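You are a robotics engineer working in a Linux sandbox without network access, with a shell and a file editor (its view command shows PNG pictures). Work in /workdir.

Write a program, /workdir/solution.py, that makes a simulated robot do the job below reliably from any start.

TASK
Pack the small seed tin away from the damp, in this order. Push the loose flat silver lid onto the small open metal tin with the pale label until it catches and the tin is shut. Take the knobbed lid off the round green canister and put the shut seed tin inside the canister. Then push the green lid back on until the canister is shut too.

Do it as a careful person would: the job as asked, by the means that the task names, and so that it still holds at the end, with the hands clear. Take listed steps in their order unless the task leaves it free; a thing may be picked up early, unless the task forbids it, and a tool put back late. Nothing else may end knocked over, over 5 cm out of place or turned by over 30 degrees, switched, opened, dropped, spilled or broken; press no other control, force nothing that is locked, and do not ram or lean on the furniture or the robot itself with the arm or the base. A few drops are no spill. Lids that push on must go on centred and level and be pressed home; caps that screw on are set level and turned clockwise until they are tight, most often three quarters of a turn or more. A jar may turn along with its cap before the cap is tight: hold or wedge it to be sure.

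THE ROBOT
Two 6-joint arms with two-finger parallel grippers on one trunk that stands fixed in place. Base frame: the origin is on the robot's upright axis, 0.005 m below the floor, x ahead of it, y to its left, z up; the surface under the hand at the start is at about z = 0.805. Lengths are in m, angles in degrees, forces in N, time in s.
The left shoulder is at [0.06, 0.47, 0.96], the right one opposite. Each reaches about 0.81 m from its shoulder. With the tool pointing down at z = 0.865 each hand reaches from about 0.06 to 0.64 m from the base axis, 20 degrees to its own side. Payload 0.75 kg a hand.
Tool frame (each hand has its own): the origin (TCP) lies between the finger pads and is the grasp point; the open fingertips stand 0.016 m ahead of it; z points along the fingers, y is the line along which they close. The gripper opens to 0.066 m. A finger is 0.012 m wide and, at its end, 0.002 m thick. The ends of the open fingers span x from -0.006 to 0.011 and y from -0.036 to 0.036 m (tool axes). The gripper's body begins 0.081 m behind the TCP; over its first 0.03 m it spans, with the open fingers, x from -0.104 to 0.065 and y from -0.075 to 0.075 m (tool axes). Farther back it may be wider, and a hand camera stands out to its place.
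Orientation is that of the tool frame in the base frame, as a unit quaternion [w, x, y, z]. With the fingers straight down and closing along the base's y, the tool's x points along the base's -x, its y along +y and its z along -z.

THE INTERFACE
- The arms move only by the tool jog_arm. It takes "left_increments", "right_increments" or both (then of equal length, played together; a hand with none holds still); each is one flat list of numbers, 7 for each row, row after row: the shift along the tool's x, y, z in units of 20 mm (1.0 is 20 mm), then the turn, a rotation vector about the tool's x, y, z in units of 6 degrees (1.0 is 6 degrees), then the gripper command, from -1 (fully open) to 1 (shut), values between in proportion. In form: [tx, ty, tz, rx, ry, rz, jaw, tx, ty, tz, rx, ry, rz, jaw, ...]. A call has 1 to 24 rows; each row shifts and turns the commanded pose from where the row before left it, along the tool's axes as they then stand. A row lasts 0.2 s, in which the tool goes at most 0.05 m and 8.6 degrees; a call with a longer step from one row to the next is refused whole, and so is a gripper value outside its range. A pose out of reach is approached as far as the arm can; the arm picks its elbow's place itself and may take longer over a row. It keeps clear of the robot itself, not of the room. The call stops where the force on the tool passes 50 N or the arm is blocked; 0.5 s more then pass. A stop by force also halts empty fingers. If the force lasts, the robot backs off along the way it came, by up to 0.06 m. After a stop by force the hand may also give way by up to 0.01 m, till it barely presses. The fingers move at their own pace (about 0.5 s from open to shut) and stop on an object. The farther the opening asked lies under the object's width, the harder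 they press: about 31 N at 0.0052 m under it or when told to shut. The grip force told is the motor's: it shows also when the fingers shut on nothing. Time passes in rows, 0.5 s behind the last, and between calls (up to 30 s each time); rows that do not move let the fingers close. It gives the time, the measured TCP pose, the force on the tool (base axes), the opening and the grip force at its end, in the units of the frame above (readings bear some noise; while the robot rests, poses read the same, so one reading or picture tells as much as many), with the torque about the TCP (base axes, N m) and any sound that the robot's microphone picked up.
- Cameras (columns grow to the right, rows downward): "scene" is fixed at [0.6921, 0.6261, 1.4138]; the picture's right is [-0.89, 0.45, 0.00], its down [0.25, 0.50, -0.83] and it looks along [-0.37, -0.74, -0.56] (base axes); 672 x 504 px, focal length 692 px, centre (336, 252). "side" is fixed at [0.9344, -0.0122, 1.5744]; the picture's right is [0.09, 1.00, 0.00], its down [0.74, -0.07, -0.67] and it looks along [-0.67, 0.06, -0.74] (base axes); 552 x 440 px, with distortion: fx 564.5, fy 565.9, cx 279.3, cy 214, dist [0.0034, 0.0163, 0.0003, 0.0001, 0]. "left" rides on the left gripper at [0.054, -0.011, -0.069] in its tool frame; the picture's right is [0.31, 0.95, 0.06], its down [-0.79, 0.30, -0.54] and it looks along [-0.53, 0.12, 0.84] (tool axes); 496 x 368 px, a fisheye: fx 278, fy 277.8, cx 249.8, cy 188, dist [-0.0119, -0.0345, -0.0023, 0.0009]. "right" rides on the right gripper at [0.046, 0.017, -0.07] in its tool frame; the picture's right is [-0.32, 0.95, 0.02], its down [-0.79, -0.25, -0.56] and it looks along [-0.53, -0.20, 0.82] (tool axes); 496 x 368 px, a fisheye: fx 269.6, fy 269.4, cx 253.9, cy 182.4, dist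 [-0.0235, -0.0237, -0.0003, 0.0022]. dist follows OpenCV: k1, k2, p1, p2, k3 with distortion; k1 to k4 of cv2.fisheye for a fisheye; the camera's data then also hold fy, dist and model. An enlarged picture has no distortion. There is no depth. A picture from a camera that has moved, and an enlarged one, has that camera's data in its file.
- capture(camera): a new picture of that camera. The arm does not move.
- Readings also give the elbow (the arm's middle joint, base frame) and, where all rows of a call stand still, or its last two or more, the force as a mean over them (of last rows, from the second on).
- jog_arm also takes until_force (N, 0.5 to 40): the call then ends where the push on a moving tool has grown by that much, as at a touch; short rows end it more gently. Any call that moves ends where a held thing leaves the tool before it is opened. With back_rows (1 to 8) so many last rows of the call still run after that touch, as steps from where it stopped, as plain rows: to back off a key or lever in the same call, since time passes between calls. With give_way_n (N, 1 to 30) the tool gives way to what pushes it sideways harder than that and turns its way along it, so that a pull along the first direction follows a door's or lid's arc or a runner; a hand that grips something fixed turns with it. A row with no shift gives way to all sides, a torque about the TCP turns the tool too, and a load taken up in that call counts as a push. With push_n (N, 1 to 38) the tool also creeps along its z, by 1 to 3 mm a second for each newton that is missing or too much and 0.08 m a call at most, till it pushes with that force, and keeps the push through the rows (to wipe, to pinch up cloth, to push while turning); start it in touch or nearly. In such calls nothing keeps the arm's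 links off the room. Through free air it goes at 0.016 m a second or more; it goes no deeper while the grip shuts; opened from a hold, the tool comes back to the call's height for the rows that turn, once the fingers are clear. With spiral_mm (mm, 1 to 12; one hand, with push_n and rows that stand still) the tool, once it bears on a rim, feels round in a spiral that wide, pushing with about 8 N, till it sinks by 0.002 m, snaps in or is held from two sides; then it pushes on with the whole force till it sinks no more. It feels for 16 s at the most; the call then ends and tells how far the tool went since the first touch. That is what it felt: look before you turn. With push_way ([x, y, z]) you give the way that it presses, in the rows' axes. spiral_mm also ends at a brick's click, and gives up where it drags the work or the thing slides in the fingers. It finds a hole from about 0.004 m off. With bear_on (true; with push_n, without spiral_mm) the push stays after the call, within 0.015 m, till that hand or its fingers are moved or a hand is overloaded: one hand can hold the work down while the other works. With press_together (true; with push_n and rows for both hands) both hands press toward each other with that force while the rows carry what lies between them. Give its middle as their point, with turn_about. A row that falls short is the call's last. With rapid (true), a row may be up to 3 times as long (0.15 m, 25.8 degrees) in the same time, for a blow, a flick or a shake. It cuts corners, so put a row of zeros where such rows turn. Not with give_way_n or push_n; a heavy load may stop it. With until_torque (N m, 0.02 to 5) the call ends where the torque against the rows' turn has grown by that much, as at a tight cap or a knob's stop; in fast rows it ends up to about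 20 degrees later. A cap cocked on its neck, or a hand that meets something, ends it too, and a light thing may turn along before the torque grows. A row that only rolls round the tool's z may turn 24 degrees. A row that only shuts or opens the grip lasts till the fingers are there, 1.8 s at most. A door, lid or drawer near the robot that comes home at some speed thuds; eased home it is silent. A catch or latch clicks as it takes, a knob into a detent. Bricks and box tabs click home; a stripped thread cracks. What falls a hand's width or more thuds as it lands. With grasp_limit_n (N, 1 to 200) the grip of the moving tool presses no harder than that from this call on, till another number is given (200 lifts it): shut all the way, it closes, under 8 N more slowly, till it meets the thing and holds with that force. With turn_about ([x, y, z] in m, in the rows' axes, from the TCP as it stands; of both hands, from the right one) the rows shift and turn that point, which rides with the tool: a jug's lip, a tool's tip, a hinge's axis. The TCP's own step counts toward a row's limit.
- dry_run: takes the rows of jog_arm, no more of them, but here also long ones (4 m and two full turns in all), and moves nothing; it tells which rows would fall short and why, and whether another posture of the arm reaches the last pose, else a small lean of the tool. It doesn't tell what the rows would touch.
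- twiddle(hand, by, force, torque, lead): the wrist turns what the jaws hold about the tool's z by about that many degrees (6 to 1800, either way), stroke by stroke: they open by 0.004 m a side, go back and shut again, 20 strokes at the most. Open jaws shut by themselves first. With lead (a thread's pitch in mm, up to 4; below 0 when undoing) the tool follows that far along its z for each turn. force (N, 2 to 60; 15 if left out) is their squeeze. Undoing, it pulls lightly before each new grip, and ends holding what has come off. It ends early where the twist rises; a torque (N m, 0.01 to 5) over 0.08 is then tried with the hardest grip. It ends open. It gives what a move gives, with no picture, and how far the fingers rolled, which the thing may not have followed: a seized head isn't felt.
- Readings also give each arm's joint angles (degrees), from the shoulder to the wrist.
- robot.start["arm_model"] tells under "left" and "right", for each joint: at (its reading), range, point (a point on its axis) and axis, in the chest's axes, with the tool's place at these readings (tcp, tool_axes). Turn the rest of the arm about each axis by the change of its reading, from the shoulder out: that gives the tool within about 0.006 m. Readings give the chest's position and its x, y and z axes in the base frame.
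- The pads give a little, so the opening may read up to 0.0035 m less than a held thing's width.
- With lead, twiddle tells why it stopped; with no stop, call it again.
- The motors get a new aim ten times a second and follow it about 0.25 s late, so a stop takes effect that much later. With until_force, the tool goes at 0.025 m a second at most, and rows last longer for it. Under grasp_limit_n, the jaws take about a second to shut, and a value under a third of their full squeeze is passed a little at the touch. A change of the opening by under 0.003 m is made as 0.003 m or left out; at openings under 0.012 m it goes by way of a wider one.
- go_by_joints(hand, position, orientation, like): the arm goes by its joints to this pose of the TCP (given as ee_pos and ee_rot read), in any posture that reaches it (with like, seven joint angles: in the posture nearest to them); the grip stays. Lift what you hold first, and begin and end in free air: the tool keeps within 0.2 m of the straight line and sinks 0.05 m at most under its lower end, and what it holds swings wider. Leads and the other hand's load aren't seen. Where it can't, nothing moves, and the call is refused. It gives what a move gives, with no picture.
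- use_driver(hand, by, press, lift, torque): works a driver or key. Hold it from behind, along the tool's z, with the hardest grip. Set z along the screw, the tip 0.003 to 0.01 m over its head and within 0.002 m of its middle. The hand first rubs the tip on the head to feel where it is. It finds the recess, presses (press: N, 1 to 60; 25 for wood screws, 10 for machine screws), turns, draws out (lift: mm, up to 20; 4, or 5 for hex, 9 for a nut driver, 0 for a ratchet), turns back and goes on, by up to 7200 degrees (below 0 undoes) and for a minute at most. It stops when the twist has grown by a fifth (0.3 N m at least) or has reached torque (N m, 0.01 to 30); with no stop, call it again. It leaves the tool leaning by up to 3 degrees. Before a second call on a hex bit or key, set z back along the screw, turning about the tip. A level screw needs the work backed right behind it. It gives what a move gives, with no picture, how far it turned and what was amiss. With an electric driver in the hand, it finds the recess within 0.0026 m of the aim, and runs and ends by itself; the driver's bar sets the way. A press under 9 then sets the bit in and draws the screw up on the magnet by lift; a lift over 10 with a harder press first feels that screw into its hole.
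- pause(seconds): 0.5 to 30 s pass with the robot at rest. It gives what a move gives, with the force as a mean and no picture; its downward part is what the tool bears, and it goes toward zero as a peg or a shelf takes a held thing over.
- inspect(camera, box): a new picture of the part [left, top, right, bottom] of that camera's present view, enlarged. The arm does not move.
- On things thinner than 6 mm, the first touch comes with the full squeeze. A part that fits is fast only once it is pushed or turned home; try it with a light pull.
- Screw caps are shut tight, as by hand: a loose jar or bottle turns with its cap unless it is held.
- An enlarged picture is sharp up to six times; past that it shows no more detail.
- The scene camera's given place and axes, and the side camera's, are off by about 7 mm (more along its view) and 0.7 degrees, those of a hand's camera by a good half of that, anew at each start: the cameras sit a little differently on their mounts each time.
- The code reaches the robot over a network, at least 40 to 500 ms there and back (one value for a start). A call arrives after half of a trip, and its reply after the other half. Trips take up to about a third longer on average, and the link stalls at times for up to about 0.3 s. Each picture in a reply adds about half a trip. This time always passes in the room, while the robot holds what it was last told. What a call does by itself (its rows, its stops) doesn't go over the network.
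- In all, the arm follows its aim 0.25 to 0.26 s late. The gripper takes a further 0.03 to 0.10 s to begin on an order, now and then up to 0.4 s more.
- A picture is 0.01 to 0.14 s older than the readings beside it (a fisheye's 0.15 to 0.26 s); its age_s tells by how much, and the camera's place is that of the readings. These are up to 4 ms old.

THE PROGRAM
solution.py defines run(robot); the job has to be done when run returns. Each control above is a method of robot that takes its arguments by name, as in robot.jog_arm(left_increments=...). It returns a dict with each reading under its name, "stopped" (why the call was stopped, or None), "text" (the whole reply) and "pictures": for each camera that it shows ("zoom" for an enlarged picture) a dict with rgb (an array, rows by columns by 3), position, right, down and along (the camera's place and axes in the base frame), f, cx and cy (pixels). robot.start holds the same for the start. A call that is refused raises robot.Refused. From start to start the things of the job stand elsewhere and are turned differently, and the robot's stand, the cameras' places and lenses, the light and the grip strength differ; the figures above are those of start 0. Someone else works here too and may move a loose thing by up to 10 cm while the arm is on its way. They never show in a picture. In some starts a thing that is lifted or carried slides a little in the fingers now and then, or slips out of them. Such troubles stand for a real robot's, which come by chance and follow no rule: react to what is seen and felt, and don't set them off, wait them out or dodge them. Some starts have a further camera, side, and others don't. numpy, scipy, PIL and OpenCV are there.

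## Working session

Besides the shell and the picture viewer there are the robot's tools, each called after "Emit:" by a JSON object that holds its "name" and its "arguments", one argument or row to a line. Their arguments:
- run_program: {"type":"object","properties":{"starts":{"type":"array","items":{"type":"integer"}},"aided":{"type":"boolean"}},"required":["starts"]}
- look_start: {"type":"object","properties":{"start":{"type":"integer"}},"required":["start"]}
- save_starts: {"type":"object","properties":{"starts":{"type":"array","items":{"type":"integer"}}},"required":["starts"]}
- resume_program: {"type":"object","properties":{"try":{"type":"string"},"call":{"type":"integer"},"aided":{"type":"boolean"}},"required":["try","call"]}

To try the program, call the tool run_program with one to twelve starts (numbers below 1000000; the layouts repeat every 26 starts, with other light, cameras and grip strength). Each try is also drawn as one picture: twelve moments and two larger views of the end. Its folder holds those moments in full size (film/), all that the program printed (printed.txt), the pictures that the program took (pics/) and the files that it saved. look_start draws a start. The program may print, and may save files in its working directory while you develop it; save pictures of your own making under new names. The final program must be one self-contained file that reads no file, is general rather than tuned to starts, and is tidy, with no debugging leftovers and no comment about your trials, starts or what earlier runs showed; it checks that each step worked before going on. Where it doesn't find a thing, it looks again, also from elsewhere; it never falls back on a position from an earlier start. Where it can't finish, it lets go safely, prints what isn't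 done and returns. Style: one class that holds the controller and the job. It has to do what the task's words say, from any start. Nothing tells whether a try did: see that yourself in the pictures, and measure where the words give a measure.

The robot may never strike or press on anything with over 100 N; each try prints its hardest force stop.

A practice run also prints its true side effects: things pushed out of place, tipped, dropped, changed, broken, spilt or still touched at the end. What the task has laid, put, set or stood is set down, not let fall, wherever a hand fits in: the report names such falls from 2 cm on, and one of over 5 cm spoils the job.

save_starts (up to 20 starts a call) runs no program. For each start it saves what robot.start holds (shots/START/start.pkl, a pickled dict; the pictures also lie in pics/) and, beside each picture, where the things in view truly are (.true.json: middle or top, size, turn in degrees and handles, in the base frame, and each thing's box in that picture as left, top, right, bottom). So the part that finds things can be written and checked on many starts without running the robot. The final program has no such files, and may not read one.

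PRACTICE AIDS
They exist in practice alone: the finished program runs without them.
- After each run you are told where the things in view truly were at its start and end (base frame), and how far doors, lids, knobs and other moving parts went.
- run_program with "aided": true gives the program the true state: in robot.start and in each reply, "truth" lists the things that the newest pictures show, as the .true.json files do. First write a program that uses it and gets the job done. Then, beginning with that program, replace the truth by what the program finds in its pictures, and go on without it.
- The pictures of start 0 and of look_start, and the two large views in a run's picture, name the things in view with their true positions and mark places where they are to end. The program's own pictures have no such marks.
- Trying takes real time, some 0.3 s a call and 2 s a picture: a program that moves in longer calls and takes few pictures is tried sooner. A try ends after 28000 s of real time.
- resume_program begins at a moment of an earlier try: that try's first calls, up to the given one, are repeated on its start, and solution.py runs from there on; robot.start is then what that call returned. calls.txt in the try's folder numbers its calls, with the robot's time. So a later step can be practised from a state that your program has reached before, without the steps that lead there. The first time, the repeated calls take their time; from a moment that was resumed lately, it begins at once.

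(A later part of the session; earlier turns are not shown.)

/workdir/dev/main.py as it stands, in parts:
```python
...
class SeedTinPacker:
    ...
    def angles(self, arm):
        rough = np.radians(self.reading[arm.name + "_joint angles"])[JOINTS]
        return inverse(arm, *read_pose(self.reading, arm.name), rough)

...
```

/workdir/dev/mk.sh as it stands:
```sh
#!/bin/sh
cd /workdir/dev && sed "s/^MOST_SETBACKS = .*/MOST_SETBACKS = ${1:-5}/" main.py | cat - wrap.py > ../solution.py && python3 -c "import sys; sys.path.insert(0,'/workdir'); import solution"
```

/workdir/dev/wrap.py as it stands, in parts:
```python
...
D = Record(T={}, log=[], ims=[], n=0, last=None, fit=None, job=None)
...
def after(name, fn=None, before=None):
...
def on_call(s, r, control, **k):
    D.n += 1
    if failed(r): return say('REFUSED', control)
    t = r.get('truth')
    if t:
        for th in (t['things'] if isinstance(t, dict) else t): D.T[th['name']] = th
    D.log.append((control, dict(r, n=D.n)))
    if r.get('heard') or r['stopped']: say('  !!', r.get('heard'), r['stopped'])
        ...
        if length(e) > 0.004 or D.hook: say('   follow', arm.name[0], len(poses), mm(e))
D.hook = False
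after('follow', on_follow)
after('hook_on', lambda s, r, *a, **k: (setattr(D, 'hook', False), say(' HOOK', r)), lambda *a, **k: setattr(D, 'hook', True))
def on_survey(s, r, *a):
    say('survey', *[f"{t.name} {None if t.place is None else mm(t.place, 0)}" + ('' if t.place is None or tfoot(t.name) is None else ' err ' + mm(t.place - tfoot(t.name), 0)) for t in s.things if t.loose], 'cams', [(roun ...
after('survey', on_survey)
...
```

```bash
cd /workdir; cat runs/016_start3/trace.txt | cut -c1-250
```

```text
[0 0s] FREE_HANDS
[1 3s]    follow l 13 [-0.5,2.2,5.1]
[2 8s]    follow r 16 [-0.7,-3.4,4.9]
[6 8s] survey canister [412.0,144.0,800.0] err [-8.0,9.0,4.0] seed tin [464.0,24.0,800.0] err [-9.0,7.0,4.0] silver lid [408.0,-108.0,800.0] err [-9.0,8.0,4.0] cams [(np.float64(1.0), '[-0.9,2.6,1.6]'), (np.float64(1.0), '[-2.6,-1.3,-4.3]')]
[6 8s] PUT_LID_ON seed tin
[6 8s]  spot seed tin [388.0,8.0,800.0]
[8 23s]    follow r 24 [1.2,-1.0,-7.2]
[9 23s]  sight r silver lid [431.3,-117.1,788.1] m0.54 s0.62 up [ 0.7 -1.1] skew [1.3 0.3 0. ] err [14.3,-1.1,-7.9]
[10 27s]    follow r 14 [-1.6,1.8,-13.0]
[11 27s]  sight r seed tin [471.1,20.7,799.8] m0.49 s0.66 up [-1.8  1.5] skew [-0.9  0.3  0.9] err [-1.9,3.7,3.8]
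[11 27s]  axes r lean 21 swing [0, 0]
[12 31s]    follow r 10 [-0.6,0.8,-14.7]
[13 31s]  sight r seed tin [467.7,21.5,800.9] m0.54 s0.60 up [ 0.2 -0.8] skew [-0.3  0.7  0.7] err [-5.3,4.5,4.9]
[14 35s]    follow r 11 [-2.7,2.0,-12.2]
[15 35s]  sight r seed tin [465.2,25.1,798.5] m0.62 s0.78 up [-1.3  0.1] skew [-1.2  1.5  1.4] err [-7.8,8.1,2.5]
[16 38s]    follow r 10 [-2.1,-1.1,-15.7]
[17 38s]  sight r seed tin [468.9,23.2,797.6] m0.57 s0.80 up [-1.   0.7] skew [-2.3  1.5  1.8] err [-4.1,6.2,1.6]
[18 42s]    follow r 17 [-1.2,1.9,-10.6]
[18 42s] GRASP right silver lid
[19 47s]    follow r 20 [-2.8,0.7,-5.1]
[20 47s]  sight r silver lid [418.0,-106.6,792.8] m0.25 s0.44 up [ 2.4 -3.2] skew [1.3 2.1 0.3] err [1.0,9.4,-3.2]
[21 50s]    follow r 7 [-2.9,1.1,-4.9]
[24 53s]  lower -2.9,1.1,14.1|0 -2.2,1.8,13.4|9 -1.4,2.5,13.3|11 0.1,2.9,13.2|13 4
[24 53s] >>> Setback: the fingers did not get down round the silver lid.
[24 53s] FREE_HANDS
[30 62s] survey canister [412.0,144.0,800.0] err [-8.0,9.0,4.0] seed tin [464.0,24.0,800.0] err [-9.0,7.0,4.0] silver lid [424.0,-100.0,800.0] err [11.0,8.0,4.0] cams [(np.float64(1.0), '[-0.9,2.6,1.6]'), (np.float64(1.0), '[-2.6,-1.3,-4.3]')]
[30 62s] PUT_LID_ON seed tin
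[30 62s]  spot seed tin [388.0,8.0,800.0]
[32 77s]    follow r 25 [1.1,-0.0,-4.3]
[33 77s]  sight r silver lid [418.8,-116.8,811.6] m0.51 s0.41 up [0.1 0.5] skew [1.1 1.6 0.3] err [5.8,-8.8,15.6]
[34 81s]    follow r 13 [-0.7,0.8,-9.1]
[35 81s]  sight r seed tin [471.4,19.9,800.2] m0.50 s0.66 up [-0.4  1.7] skew [-0.2  0.6  0.9] err [-1.6,2.9,4.2]
[35 81s]  axes r lean 21 swing [0, 0]
[36 85s]    follow r 10 [-0.7,-0.1,-10.0]
[37 85s]  sight r seed tin [468.1,21.5,800.7] m0.56 s0.62 up [-0. -0.] skew [-0.2  0.6  0.9] err [-4.9,4.5,4.7]
[38 89s]    follow r 11 [-4.2,1.3,-12.6]
[39 89s]  sight r seed tin [465.3,25.2,798.4] m0.60 s0.78 up [-1.3  0. ] skew [-1.   1.4  1.6] err [-7.7,8.2,2.4]
[40 92s]    follow r 10 [-2.0,0.1,-11.3]
[41 92s]  sight r seed tin [468.3,22.1,798.2] m0.58 s0.64 up [-1.2 -0. ] skew [-1.8  2.2  1.9] err [-4.7,5.1,2.2]
[42 97s]    follow r 17 [-0.6,0.0,-6.1]
[42 97s] GRASP right silver lid
[44 101s]  sight r silver lid [409.0,-104.2,800.1] m0.44 s0.56 up [ 2.9 -0.4] skew [0.3 0.4 1. ] err [-4.0,3.8,4.1]
[45 105s]    follow r 10 [-4.9,-1.4,-3.6]
[51 111s]  lower -4.9,-1.4,15.4|0 -0.8,1.9,13.0|3 -1.1,0.6,10.3|3 -0.5,0.2,7.8|5 -0.6,0.3,4.6|6 0.6,0.4,2.4|6 -0.1,0.1,-0.9|4 7
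[54 116s]    follow r 5 [-3.2,-2.5,-6.8]
[56 122s]    follow r 25 [0.9,0.3,-5.2]
[57 122s]  load silver lid  grip at [1.1,0.4,11.7] up [-20.    2.3] s0.92 w0.0577 rel [-15.0,26.0,80.0] tilts 2 0
[58 122s]  peek 0.45 [-2.0,1.0,0.0] 
[59 126s]    follow r 8 [-3.6,0.8,-8.7]
[60 128s]    follow r 6 [-1.8,-0.8,-4.0]
[61 133s]    follow r 23 [-0.4,-0.6,-2.0]
[65 138s]  lower 0.3,0.2,-0.5|0 1.2,1.5,-1.2|10 1.3,1.5,-1.6|6 1.2,1.1,-1.7|14 1.1,1.0,-1.9|14 5
[66 138s]  load silver lid  grip at [1.0,0.4,11.8] up [-20.1   2.4] s0.88 w0.0577 rel [0.0,0.0,48.0] tilts 2 0
[66 138s]  HOOK True
[69 143s]    follow r 7 [-1.3,-1.5,-9.2]
[69 143s] PRESS_HOME seed tin
[69 143s]  axes r lean 24 swing [0]
[70 145s]    follow r 7 [0.3,0.3,-5.6]
[71 145s]  sight r seed tin [472.6,32.1,798.8] m0.47 s0.81 up [0.9 1.3] skew [-1.9  0.6  1.9] err [-4.4,9.1,2.8]
[82 159s]  lower -1.1,-1.9,10.4|0 0.2,-0.4,9.3|-2 -0.1,-0.2,0.7|2 0.8,1.0,0.8|7 0.9,1.3,0.1|7 0.4,0.8,-0.2|5 0.4,1.0,-0.2|11 0.5,1.1,-0.3|11 10
[84 161s]   !! snap None
[86 164s]    follow r 6 [-0.6,0.6,-4.4]
[88 167s] OPEN_CANISTER
[90 176s]    follow r 37 [0.1,-4.4,4.8]
[91 182s]    follow l 23 [0.4,2.0,-6.7]
[92 182s]  sight l canister [422.4,129.7,792.7] m0.49 s0.77 up [-1.3  0.2] skew [0.8 1.  0. ] err [2.4,-5.3,-3.3]
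[92 182s]  spot green lid [424.0,292.0,793.0]
[92 182s]  axes l lean 0 swing [0, 0]
[92 182s] GRASP left canister
[93 186s]    follow l 8 [-1.1,-0.1,-5.6]
[94 186s]  sight l canister [420.5,129.2,793.2] m0.64 s0.88 up [-1.3 -0.7] skew [2.2 1.5 0. ] err [0.5,-5.8,-2.8]
[95 188s]    follow l 2 [0.3,0.2,-6.5]
[102 196s]  lower 0.3,0.2,17.5|0 0.1,-0.1,16.0|2 0.6,0.1,13.9|2 -0.1,-0.0,11.7|2 -0.2,-0.4,9.3|1 -0.8,-0.8,6.5|1 -1.0,-0.5,0.9|4 -0.2,0.3,-0.5|6 8
[104 199s]   !! pop None
[105 201s]    follow l 8 [0.1,1.1,-10.6]
[105 201s] SET_DOWN left
[107 206s]  load green lid  grip at [2.3,0.4,7.6] up [-0.   0.3] s0.98 w0.0192 rel [3.0,160.0,15.0] tilts 0 0
[116 216s]  lower 0.6,1.0,16.5|0 -0.1,0.5,12.8|5 0.4,-0.9,6.7|6 0.3,-0.5,3.2|6 0.3,-0.3,2.0|10 0.6,-0.4,1.7|16 0.9,-0.5,1.4|20 0.9,-0.5,1.3|21 10
[119 222s]    follow l 8 [-1.7,-0.2,-3.7]
[119 222s] STOW_TIN
[119 222s]  spot seed tin [388.0,-8.0,799.0]
[121 227s]  sight l canister [419.3,131.8,795.1] m0.50 s0.81 up [-0.7  0.4] skew [2.4 2.2 0. ] err [-0.7,-5.2,-0.9]
[121 227s]  axes l lean 12 swing [0, 0]
[123 231s]  sight l canister [418.7,130.4,796.1] m0.50 s0.70 up [ 0.2 -0.3] skew [2.5 1.9 0. ] err [-1.3,-6.6,0.1]
[124 235s]    follow l 13 [-0.6,-0.0,-4.4]
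[125 235s]  sight l seed tin [473.5,11.4,792.0] m0.43 s0.58 up [ 0.1 -1.5] skew [ 3.4  0.8 -0.3] err [-1.5,-10.6,-4.0]
[125 235s] GRASP left seed tin
[127 240s]  sight l seed tin [473.9,15.2,795.4] m0.54 s0.76 up [0.9 0.9] skew [ 2.2  0.9 -0. ] err [-1.1,-6.8,-0.6]
[128 242s]    follow l 4 [-1.0,0.5,-12.3]
[131 245s]  lower -1.0,0.5,7.2|0 0.2,-0.8,7.3|-0 0.3,0.6,2.7|-0 0.1,0.7,0.4|-1 4
[135 254s]    follow l 18 [-0.9,0.4,-4.7]
[136 254s]  load seed tin  grip at [3.1,0.4,9.8] up [-10.5  -0.1] s0.71 w0.0581 rel [3.0,-3.0,108.0] tilts 1 0
[147 270s]  lower 0.0,0.9,28.9|0 0.4,0.8,26.3|6 -0.5,-0.9,14.2|6 0.0,-1.1,11.5|5 -0.1,-1.0,9.9|7 0.2,-0.3,7.9|6 0.6,-0.7,7.8|10 1.3,-1.0,7.7|16 11
[150 280s]    follow l 13 [-0.8,1.5,-4.4]
[152 283s] PUT_LID_ON canister
[154 287s]  sight l green lid [421.6,282.5,794.0] m0.63 s0.83 up [ 0.4 -0.2] skew [ 2.5  1.4 -0. ] err [1.6,-3.5,-2.0]
[156 292s]  sight l canister [419.3,131.3,795.0] m0.52 s0.75 up [-0.3  0.2] skew [2.6 1.8 0. ] err [-0.7,-5.7,-1.0]
[156 292s]  axes l lean 0 swing [0, 0]
[158 296s]  sight l canister [419.0,130.5,796.9] m0.53 s0.79 up [-0.3  0.2] skew [2.6 2.1 0. ] err [-1.0,-6.5,0.9]
[159 299s]    follow l 9 [-0.2,1.3,-5.9]
[160 299s]  sight l canister [418.3,131.9,796.5] m0.55 s0.80 up [ 0.2 -0.2] skew [2.6 1.9 0. ] err [-1.7,-5.1,0.5]
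[162 302s]  sight l canister [419.5,130.4,796.9] m0.71 s0.87 up [ 0.2 -1.5] skew [ 3.5  0.7 -0. ] err [-0.5,-6.6,0.9]
[163 305s] GRASP left green lid
[165 309s]  sight l green lid [421.3,282.3,794.4] m0.72 s0.83 up [-0.1  1.6] skew [ 2.2  1.5 -0. ] err [1.3,-3.7,-1.6]
[176 323s]  lower 0.4,-0.8,22.6|0 -0.3,-0.2,21.3|5 0.4,-0.2,11.5|6 0.6,-0.2,8.1|5 0.9,-0.5,6.4|6 -0.7,0.5,3.9|6 -0.9,0.1,0.9|5 -0.5,0.0,-0.9|5 11
[182 334s]  load green lid  grip at [1.7,0.7,7.4] up [-0.2  0.8] s0.82 w0.0192 rel [-23.0,-46.0,123.0] tilts 1 0
[183 334s]  peek 0.54 [0.0,-4.0,0.0] 
[184 338s]    follow l 12 [-0.4,0.3,-1.2]
[185 340s]    follow l 6 [-0.7,1.0,-1.0]
[186 346s]    follow l 23 [0.4,0.4,-0.8]
[191 351s]   !! snap None
[192 352s]  lower 1.1,-0.3,5.2|0 1.0,-0.3,4.7|6 0.1,0.2,0.5|6 0.4,-0.4,-0.9|5 0.2,-0.5,-3.2|9 0.3,-1.1,-3.3|12 0.0,-1.5,-3.5|14 7
[193 352s]  load green lid  grip at [1.7,0.4,7.6] up [-0.3  0.5] s0.97 w0.0192 rel [0.0,-1.0,75.0] tilts 2 1
[193 352s]  HOOK True
[196 358s] FREE_HANDS
[198 365s]    follow l 26 [-0.1,2.2,4.6]
[198 365s] >>> The shut seed tin is in the shut canister.
[198 365s] cpu 28 leads [-0.12 -2.58 -0.32 -0.52 -0.35  0.2 ] [ 0.24 -0.44  0.49 -0.16 -0.04  0.74] [-0.22 -2.81 -0.05 -0.75 -0.68 -0.25] [-0.11 -0.42  0.65 -0.56 -0.08  0.48]
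```

View /workdir/runs/016_start3/fits0.jpg

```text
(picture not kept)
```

```bash
cd /workdir/dev; python3 - <<'E'
s=open('wrap.py').read()
s=s.replace("D.hook = False\n","""D.hook = False
def on_drive(s, r, arm, aims, *a, **k):
    D.log.append(('drive', dict(n=D.n, arm=arm.name, aims=np.array(aims), q0=D.q0, q=s.angles(arm), aim=arm.aim, leads=(arm.falling_lead, arm.rising_lead), load=arm.load and arm.load.thing.name, by=traceback.extract_stack()[-3].name)))
after('drive', on_drive, lambda s, arm, *a, **k: setattr(D, 'q0', s.angles(arm)))
""")
s=s.replace("D.log.append((control, dict(r, n=D.n)))","D.log.append((control, dict(r, n=D.n, args=k)))")
s=s.replace("(round(a.camera.match, 2)","(round(float(a.camera.match), 2)")
open('wrap.py','w').write(s)
E
./mk.sh 3
```

```text
(no output)
```

Emit:
{"name": "run_program", "arguments": {
  "starts": [0,1,2,5,6,9,19,25],
  "aided": true
}}

```text
start 0: the program ran to its end; ended at 315 s after 138 calls; force stops 1, the hardest at 50 N; side effects: none; picture: runs/017_start0/film.png
truly, at the start (base frame, m): marigold seed tin middle [0.548, -0.152, 0.834], turned 11.0 degrees; storage tin middle [0.526, 0.196, 0.85], turned 8.0 degrees; lid middle [0.526, 0.196, 0.903], turned 8.0 degrees; tin lid middle [0.451, -0.155, 0.811], turned -57.0 degrees
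truly, at the end (base frame, m): marigold seed tin middle [0.433, 0.006, 0.834], turned 27.0 degrees; storage tin middle [0.526, 0.196, 0.85], turned 8.0 degrees; lid middle [0.526, 0.196, 0.903], turned 8.0 degrees; tin lid middle [0.428, 0.001, 0.865], turned -50.0 degrees; grow bag rim middle [0.436, 0.628, 0.998]
[92] Setback: the right arm was stopped: stopped in row 3 (right hand): the force on the tool passed its limit at 50 N (the readings are from after the stop); the commanded pose is now the measured one.
[119] Setback: the silver lid was not felt where it shows.
[136] Setback: the seed tin does not show where it was.
[138] Not done: press the silver lid home; open the canister; put the seed tin in the canister; put the green lid back on; press the green lid home.

start 1: the program ran to its end; ended at 395 s after 207 calls; force stops 0; side effects: none; picture: runs/017_start1/film.png
truly, at the start (base frame, m): marigold seed tin middle [0.495, 0.032, 0.837], turned 107.0 degrees; storage tin middle [0.506, 0.269, 0.853], turned 97.0 degrees; lid middle [0.506, 0.269, 0.906], turned 97.0 degrees; tin lid middle [0.447, -0.145, 0.814], turned -60.0 degrees
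truly, at the end (base frame, m): marigold seed tin middle [0.535, 0.228, 0.841], turned 137.0 degrees; storage tin middle [0.521, 0.227, 0.853], turned 100.0 degrees; lid middle [0.521, 0.227, 0.907], turned 102.0 degrees; tin lid middle [0.535, 0.228, 0.867], turned -22.0 degrees; grow bag rim middle [0.399, 0.652, 1.001]; bark crumb middle [0.587, 0.354, 0.809], turned 75.0 degrees
[11] Setback: the seed tin does not show where it was.
[207] The shut seed tin is in the shut canister.

start 2: the program ran to its end; ended at 392 s after 224 calls; force stops 0; side effects: none; picture: runs/017_start2/film.png
truly, at the start (base frame, m): marigold seed tin middle [0.492, -0.069, 0.819], turned -21.0 degrees; storage tin middle [0.381, 0.119, 0.835], turned -102.0 degrees; lid middle [0.381, 0.119, 0.888], turned -102.0 degrees; ball of twine middle [0.706, -0.735, 0.825], turned -84.0 degrees; small spray bottle middle [0.702, -0.891, 0.902], turned 116.0 degrees; small spray bottle trigger middle [0.715, -0.918, 0.97], turned to -0.0 degrees (shut 0.0, open 20.0)
truly, at the end (base frame, m): marigold seed tin middle [0.386, 0.122, 0.823], turned 8.0 degrees; storage tin middle [0.384, 0.118, 0.835], turned -102.0 degrees; lid middle [0.384, 0.118, 0.888], turned -101.0 degrees; tin lid middle [0.386, 0.122, 0.849], turned -9.0 degrees; grow bag rim middle [0.407, 0.608, 0.983]; open grow bag middle [0.407, 0.608, 0.867], turned -84.0 degrees
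truly, parts that move: small spray bottle trigger turns from 0 (shut) to 20 (open) degrees: -0 at the start, -0 to -0 on the way, -0 at the end
[12] Setback: the seed tin does not show where it was.
[224] The shut seed tin is in the shut canister.

start 5: the program ran to its end; ended at 388 s after 232 calls; force stops 0; side effects: none; picture: runs/017_start5/film.png
truly, at the start (base frame, m): marigold seed tin middle [0.647, -0.114, 0.833], turned 110.0 degrees; storage tin middle [0.48, 0.124, 0.849], turned -148.0 degrees; lid middle [0.48, 0.124, 0.902], turned -148.0 degrees; ball of twine middle [0.605, -0.682, 0.839], turned -83.0 degrees; small spray bottle trigger middle [0.623, -0.924, 0.984], turned to -0.0 degrees (shut 0.0, open 20.0); small spray bottle middle [0.614, -0.895, 0.916], turned 107.0 degrees; tin lid middle [0.495, -0.166, 0.811], turned -151.0 degrees
truly, at the end (base frame, m): marigold seed tin middle [0.477, 0.097, 0.837], turned 135.0 degrees; storage tin middle [0.469, 0.105, 0.849], turned -149.0 degrees; lid middle [0.469, 0.105, 0.902], turned -134.0 degrees; tin lid middle [0.477, 0.097, 0.863], turned -128.0 degrees
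truly, parts that move: small spray bottle trigger turns from 0 (shut) to 20 (open) degrees: -0 at the start, -0 to -0 on the way, -0 at the end
[232] The shut seed tin is in the shut canister.

start 6: the program ran to its end; ended at 293 s after 156 calls; force stops 0; side effects: none; picture: runs/017_start6/film.png
truly, at the start (base frame, m): marigold seed tin middle [0.401, -0.06, 0.824], turned 113.0 degrees; storage tin middle [0.538, 0.222, 0.84], turned 41.0 degrees; lid middle [0.538, 0.222, 0.893], turned 41.0 degrees; tin lid middle [0.425, -0.14, 0.801], turned -44.0 degrees
truly, at the end (base frame, m): marigold seed tin middle [0.553, 0.213, 0.828], turned 141.0 degrees; storage tin middle [0.542, 0.218, 0.84], turned 41.0 degrees; lid middle [0.542, 0.218, 0.893], turned 42.0 degrees; tin lid middle [0.553, 0.213, 0.854], turned -53.0 degrees; grow bag rim middle [0.398, 0.651, 0.988]
[9] Setback: the silver lid does not show where it was.
[156] The shut seed tin is in the shut canister.

start 9: the program ran to its end; ended at 253 s after 143 calls; force stops 0; side effects: none; picture: runs/017_start9/film.png
truly, at the start (base frame, m): marigold seed tin middle [0.435, -0.036, 0.835], turned 7.0 degrees; storage tin middle [0.561, 0.03, 0.851], turned 103.0 degrees; tin lid middle [0.474, -0.164, 0.812], turned -105.0 degrees; lid middle [0.561, 0.03, 0.904], turned 103.0 degrees
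truly, at the end (base frame, m): marigold seed tin middle [0.566, 0.008, 0.839], turned 24.0 degrees; storage tin middle [0.555, 0.009, 0.851], turned 109.0 degrees; grow bag rim middle [0.4, 0.625, 0.998]; lid middle [0.555, 0.009, 0.904], turned 108.0 degrees; tin lid middle [0.566, 0.008, 0.865], turned -80.0 degrees
[143] The shut seed tin is in the shut canister.

start 19: the program ran to its end; ended at 328 s after 178 calls; force stops 0; side effects: none; picture: runs/017_start19/film.png
truly, at the start (base frame, m): marigold seed tin middle [0.444, -0.112, 0.832], turned -133.0 degrees; storage tin middle [0.47, 0.102, 0.848], turned -94.0 degrees; lid middle [0.47, 0.102, 0.901], turned -94.0 degrees; tin lid middle [0.451, -0.292, 0.81], turned -101.0 degrees
truly, at the end (base frame, m): marigold seed tin middle [0.482, 0.094, 0.836], turned -106.0 degrees; storage tin middle [0.476, 0.1, 0.848], turned -95.0 degrees; lid middle [0.476, 0.1, 0.901], turned -91.0 degrees; tin lid middle [0.482, 0.094, 0.862], turned -56.0 degrees; grow bag rim middle [0.557, 0.506, 0.996]
[178] The shut seed tin is in the shut canister.

start 25: the program ran to its end; ended at 329 s after 189 calls; force stops 0; side effects: powder tin was pushed out of place; seed tin/cap is still touched; powder tin is still touched; picture: runs/017_start25/film.png
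truly, at the start (base frame, m): marigold seed tin middle [0.434, -0.107, 0.834], turned -96.0 degrees; storage tin middle [0.464, 0.069, 0.85], turned 7.0 degrees; lid middle [0.464, 0.069, 0.903], turned 7.0 degrees; tin lid middle [0.462, -0.242, 0.811], turned -88.0 degrees
truly, at the end (base frame, m): marigold seed tin middle [0.247, 0.257, 1.045], turned -53.0 degrees; storage tin middle [0.239, 0.26, 1.05], turned 34.0 degrees; tin lid middle [0.257, 0.254, 1.069], turned -30.0 degrees; grow bag rim middle [0.54, 0.554, 0.998]; lid middle [0.615, 0.272, 0.827], turned 33.0 degrees
[11] Setback: the seed tin does not show where it was.
[179] Setback: the green lid does not show where it was.
[189] Setback: the canister shows in no camera.
[189] Not done: put the green lid back on; press the green lid home.
```

```bash
cd /workdir; grep -v "follow" runs/017_start0/trace.txt | cut -c1-230 | sed -n '1,200p' | tail -32; grep -A6 "peek" runs/017_start0/trace.txt | grep follow; echo; tail -42 runs/017_start25/trace.txt | cut -c1-230
```

```text
[49 110s] GRASP right silver lid
[51 115s]  sight r silver lid [452.3,-157.0,805.1] m0.52 s0.83 up [ 1.2 -0.5] skew [ 0.9 -0.9  0.3] err [1.3,-2.0,0.1]
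[57 125s]  lower -3.6,-1.1,12.3|0 1.7,2.1,10.5|3 -1.7,-0.6,6.6|5 -0.7,-0.2,4.1|4 -0.3,0.1,1.5|5 0.2,-0.1,-0.0|6 6
[62 136s]  load silver lid  grip at [2.6,-0.2,7.5] up [-9.3 -0. ] s0.76 w0.0584 rel [-18.0,25.0,85.0] tilts 1 0
[63 136s]  peek 0.53 [-2.0,0.0,0.0] 
[71 156s]  lower 2.0,2.5,6.4|0 2.0,2.3,6.0|10 1.8,1.0,4.7|12 0.8,-0.1,2.4|14 0.8,-0.0,2.4|17 0.9,0.4,2.4|17 6
[72 156s]  load silver lid  grip at [3.0,-0.1,7.0] up [2.7 1.5] s0.66 w0.0582 rel [-4.0,-4.0,45.0] tilts 17 0
[72 156s]  HOOK True
[75 164s] PRESS_HOME seed tin
[75 164s]  axes r lean 9 swing [0]
[77 166s]  sight r seed tin [415.0,1.8,812.3] m0.49 s0.46 up [-3.  -3.5] skew [-0.6  4.3  0.5] err [-4.0,-7.2,7.3]
[86 180s]  lower 0.8,1.8,6.6|0 0.4,-0.1,0.8|4 0.3,-0.3,0.5|6 0.5,-0.0,0.3|6 0.2,0.2,0.5|6 -0.1,0.1,0.5|9 0.2,0.5,0.4|13 0.2,0.6,0.4|6 8
[92 190s]   !! None stopped in row 3 (right hand): the force on the tool passed its limit at 50 N (the readings are from after the stop); the commanded pose is now the measured one
[92 190s] >>> Setback: the right arm was stopped: stopped in row 3 (right hand): the force on the tool passed its limit at 50 N (the readings are from after the stop); the commanded pose is now the measured one.
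[92 190s] FREE_HANDS
[100 203s] survey canister [508.0,196.0,800.0] err [-18.0,0.0,-5.0] seed tin [404.0,-8.0,800.0] err [-24.0,-9.0,-5.0] cams [(0.98, '[-1.9,-1.6,-1.4]'), (1.0, '[-6.7,0.2,1.5]')]
[100 203s] PRESS_HOME seed tin
[103 221s]  sight r seed tin [422.8,-9.5,806.4] m0.36 s0.62 up [ 0.2 -0.5] skew [-0.1  4.6  0.5] err [-5.2,-10.5,1.4]
[103 221s]  axes r lean 3 swing [0]
[105 226s]  sight r seed tin [421.6,-7.9,811.4] m0.53 s0.72 up [-8.  -5.7] skew [-2.9 14.1  0.7] err [-6.4,-8.9,6.4]
[119 247s]  lower -2.5,-0.5,-4.3|0 -2.7,-0.3,-4.7|6 0.7,0.4,-5.5|13 0.8,0.5,-5.5|15 0.6,0.6,-6.1|18 0.6,0.7,-6.0|9 0.7,0.7,-6.0|10 0.9,0.9,-6.1|16 13
[119 247s] >>> Setback: the silver lid was not felt where it shows.
[119 247s] FREE_HANDS
[131 280s] survey canister [508.0,196.0,800.0] err [-18.0,0.0,-5.0] seed tin [408.0,0.0,800.0] err [-25.0,-6.0,-5.0] cams [(0.98, '[-1.9,-1.6,-1.4]'), (1.0, '[-6.7,0.2,1.5]')]
[131 280s] PRESS_HOME seed tin
[134 300s]  sight l seed tin [422.9,13.8,810.4] m0.30 s0.44 up [-0.7 -2.3] skew [ 1.9 -1.4 -0.3] err [-10.1,7.8,5.4]
[134 300s]  axes l lean 9 swing [0]
[136 305s]  sight l seed tin FAIL m0.38 s0.29 up [-0.5  0. ] skew [ 1.9 -1.4 -0.3] err [-10.1,7.8,5.4]
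[136 305s] >>> Setback: the seed tin does not show where it was.
[136 305s] FREE_HANDS
[138 315s] >>> Not done: press the silver lid home; open the canister; put the seed tin in the canister; put the green lid back on; press the green lid home.
[138 315s] cpu 35 leads [-0.1  -2.42 -0.2  -0.45 -0.73 -0.04] [ 0.1   0.4   0.94 -0.23  0.05  0.24] [-0.08 -2.87  0.39 -0.43 -0.96 -0.06] [ 0.22 -0.7   1.02 -0.32 -0.17  0.28]
[64 141s]    follow r 9 [0.0,0.1,0.5]
[65 143s]    follow r 6 [-2.2,-0.4,-2.9]
[66 149s]    follow r 23 [1.4,1.7,4.9]

[118 204s]    follow l 7 [2.7,-0.4,-10.2]
[119 204s]  sight l canister [465.1,68.7,802.3] m0.68 s0.94 up [0.2 0.4] skew [ 1.5 -1.  -0.2] err [1.1,-0.3,-2.7]
[120 205s]    follow l 3 [2.5,0.6,-13.3]
[127 212s]  lower 2.5,0.6,10.7|0 0.9,1.0,8.8|4 0.7,1.0,7.1|2 1.6,0.1,7.1|3 -0.8,-1.0,5.3|2 -1.6,-0.3,1.5|2 -1.3,-0.5,1.5|1 0.5,-0.6,-0.6|3 8
[129 215s]   !! pop None
[130 217s]    follow l 8 [2.1,-2.1,-9.8]
[130 217s] SET_DOWN left
[132 224s]    follow l 26 [0.1,-0.4,-10.3]
[133 224s]  load green lid  grip at [5.2,0.9,11.3] up [-9.2  1.5] s0.79 w0.0196 rel [149.0,204.0,1.0] tilts 2 0
[141 232s]  lower -1.1,1.3,5.1|0 0.4,3.1,2.0|7 1.9,2.1,1.5|11 1.9,2.1,1.4|16 1.8,2.1,1.4|16 1.8,2.1,1.4|18 1.7,2.2,1.5|13 1.7,2.2,1.5|16 9
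[144 238s]    follow l 8 [-0.3,-0.1,-10.7]
[144 238s] STOW_TIN
[144 238s]  spot seed tin [416.0,-60.0,805.0]
[146 245s]    follow l 26 [2.5,-1.5,-10.1]
[147 245s]  sight l canister [464.1,69.7,804.1] m0.51 s0.79 up [-0.5  0.5] skew [ 1.4 -0.3 -0.2] err [0.1,1.7,-0.9]
[147 245s]  axes l lean 24 swing [0, 0]
[148 249s]    follow l 12 [2.2,-0.9,-8.5]
[149 249s]  sight l canister [463.8,70.1,803.4] m0.56 s0.74 up [0.2 0.2] skew [ 1.2 -0.2 -0.1] err [-0.2,2.1,-1.6]
[150 253s]    follow l 15 [2.8,-0.3,-7.6]
[151 253s]  sight l seed tin [422.3,-60.8,798.8] m0.46 s0.79 up [-0.6 -1. ] skew [ 2.1 -0.7 -0.5] err [-0.7,-0.8,-6.2]
[151 253s] GRASP left seed tin
[152 257s]    follow l 10 [2.3,-0.7,-6.4]
[153 257s]  sight l seed tin [423.5,-59.3,801.3] m0.59 s0.85 up [0.4 0. ] skew [ 1.8 -0.9 -0.4] err [0.5,0.7,-3.7]
[154 259s]    follow l 2 [2.1,-0.4,-7.2]
[158 263s]  lower 2.1,-0.4,12.3|0 1.3,-0.4,10.6|-2 0.6,1.0,7.3|1 -1.0,0.6,2.9|-0 0.6,0.8,0.5|1 5
[162 271s]    follow l 18 [2.4,-0.0,-10.2]
[163 271s]  load seed tin  grip at [2.9,0.2,9.3] up [-22.7  -0.1] s0.83 w0.0587 rel [9.0,-5.0,104.0] tilts 1 0
[164 276s]    follow l 14 [0.8,2.1,-7.6]
[172 284s]  lower 0.8,2.1,22.4|0 0.3,-0.0,19.6|5 -0.2,-0.5,13.4|6 -0.6,-0.7,11.3|8 -0.2,-0.7,11.1|9 0.5,-0.9,10.6|9 0.8,-1.2,10.4|14 0.7,-1.1,10.5|7 9
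[175 290s]    follow l 13 [0.0,-0.2,-13.6]
[177 297s] PUT_LID_ON canister
[178 302s]    follow l 22 [0.4,-1.5,-10.1]
[179 302s]  sight l green lid FAIL m0.04 s0.16 up [-3.3  1.2] skew [ 1.2 -0.2 -0.1] err [1.0,0.0,-2.8]
[179 302s] >>> Setback: the green lid does not show where it was.
[179 302s] FREE_HANDS
[182 316s]    follow l 17 [0.9,-1.9,-4.6]
[189 329s] survey canister None green lid [612.0,260.0,800.0] err [-3.0,-12.0,-5.0] cams [(0.88, '[1.4,6.1,-1.0]'), (1.0, '[5.5,2.7,-3.5]')]
[189 329s] PUT_LID_ON canister
[189 329s] >>> Setback: the canister shows in no camera.
[189 329s] FREE_HANDS
[189 329s] >>> Not done: put the green lid back on; press the green lid home.
[189 329s] cpu 40 leads [ 0.05 -2.97  0.7  -0.43 -0.81  0.18] [ 0.31 -0.63  1.29 -0.15 -0.48  0.35] [-0.25 -2.77  0.22 -0.49 -0.61  0.1 ] [ 0.02 -0.51  0.78 -0.08 -0.38  0.41]
```

View /workdir/runs/017_start0/fits0.jpg

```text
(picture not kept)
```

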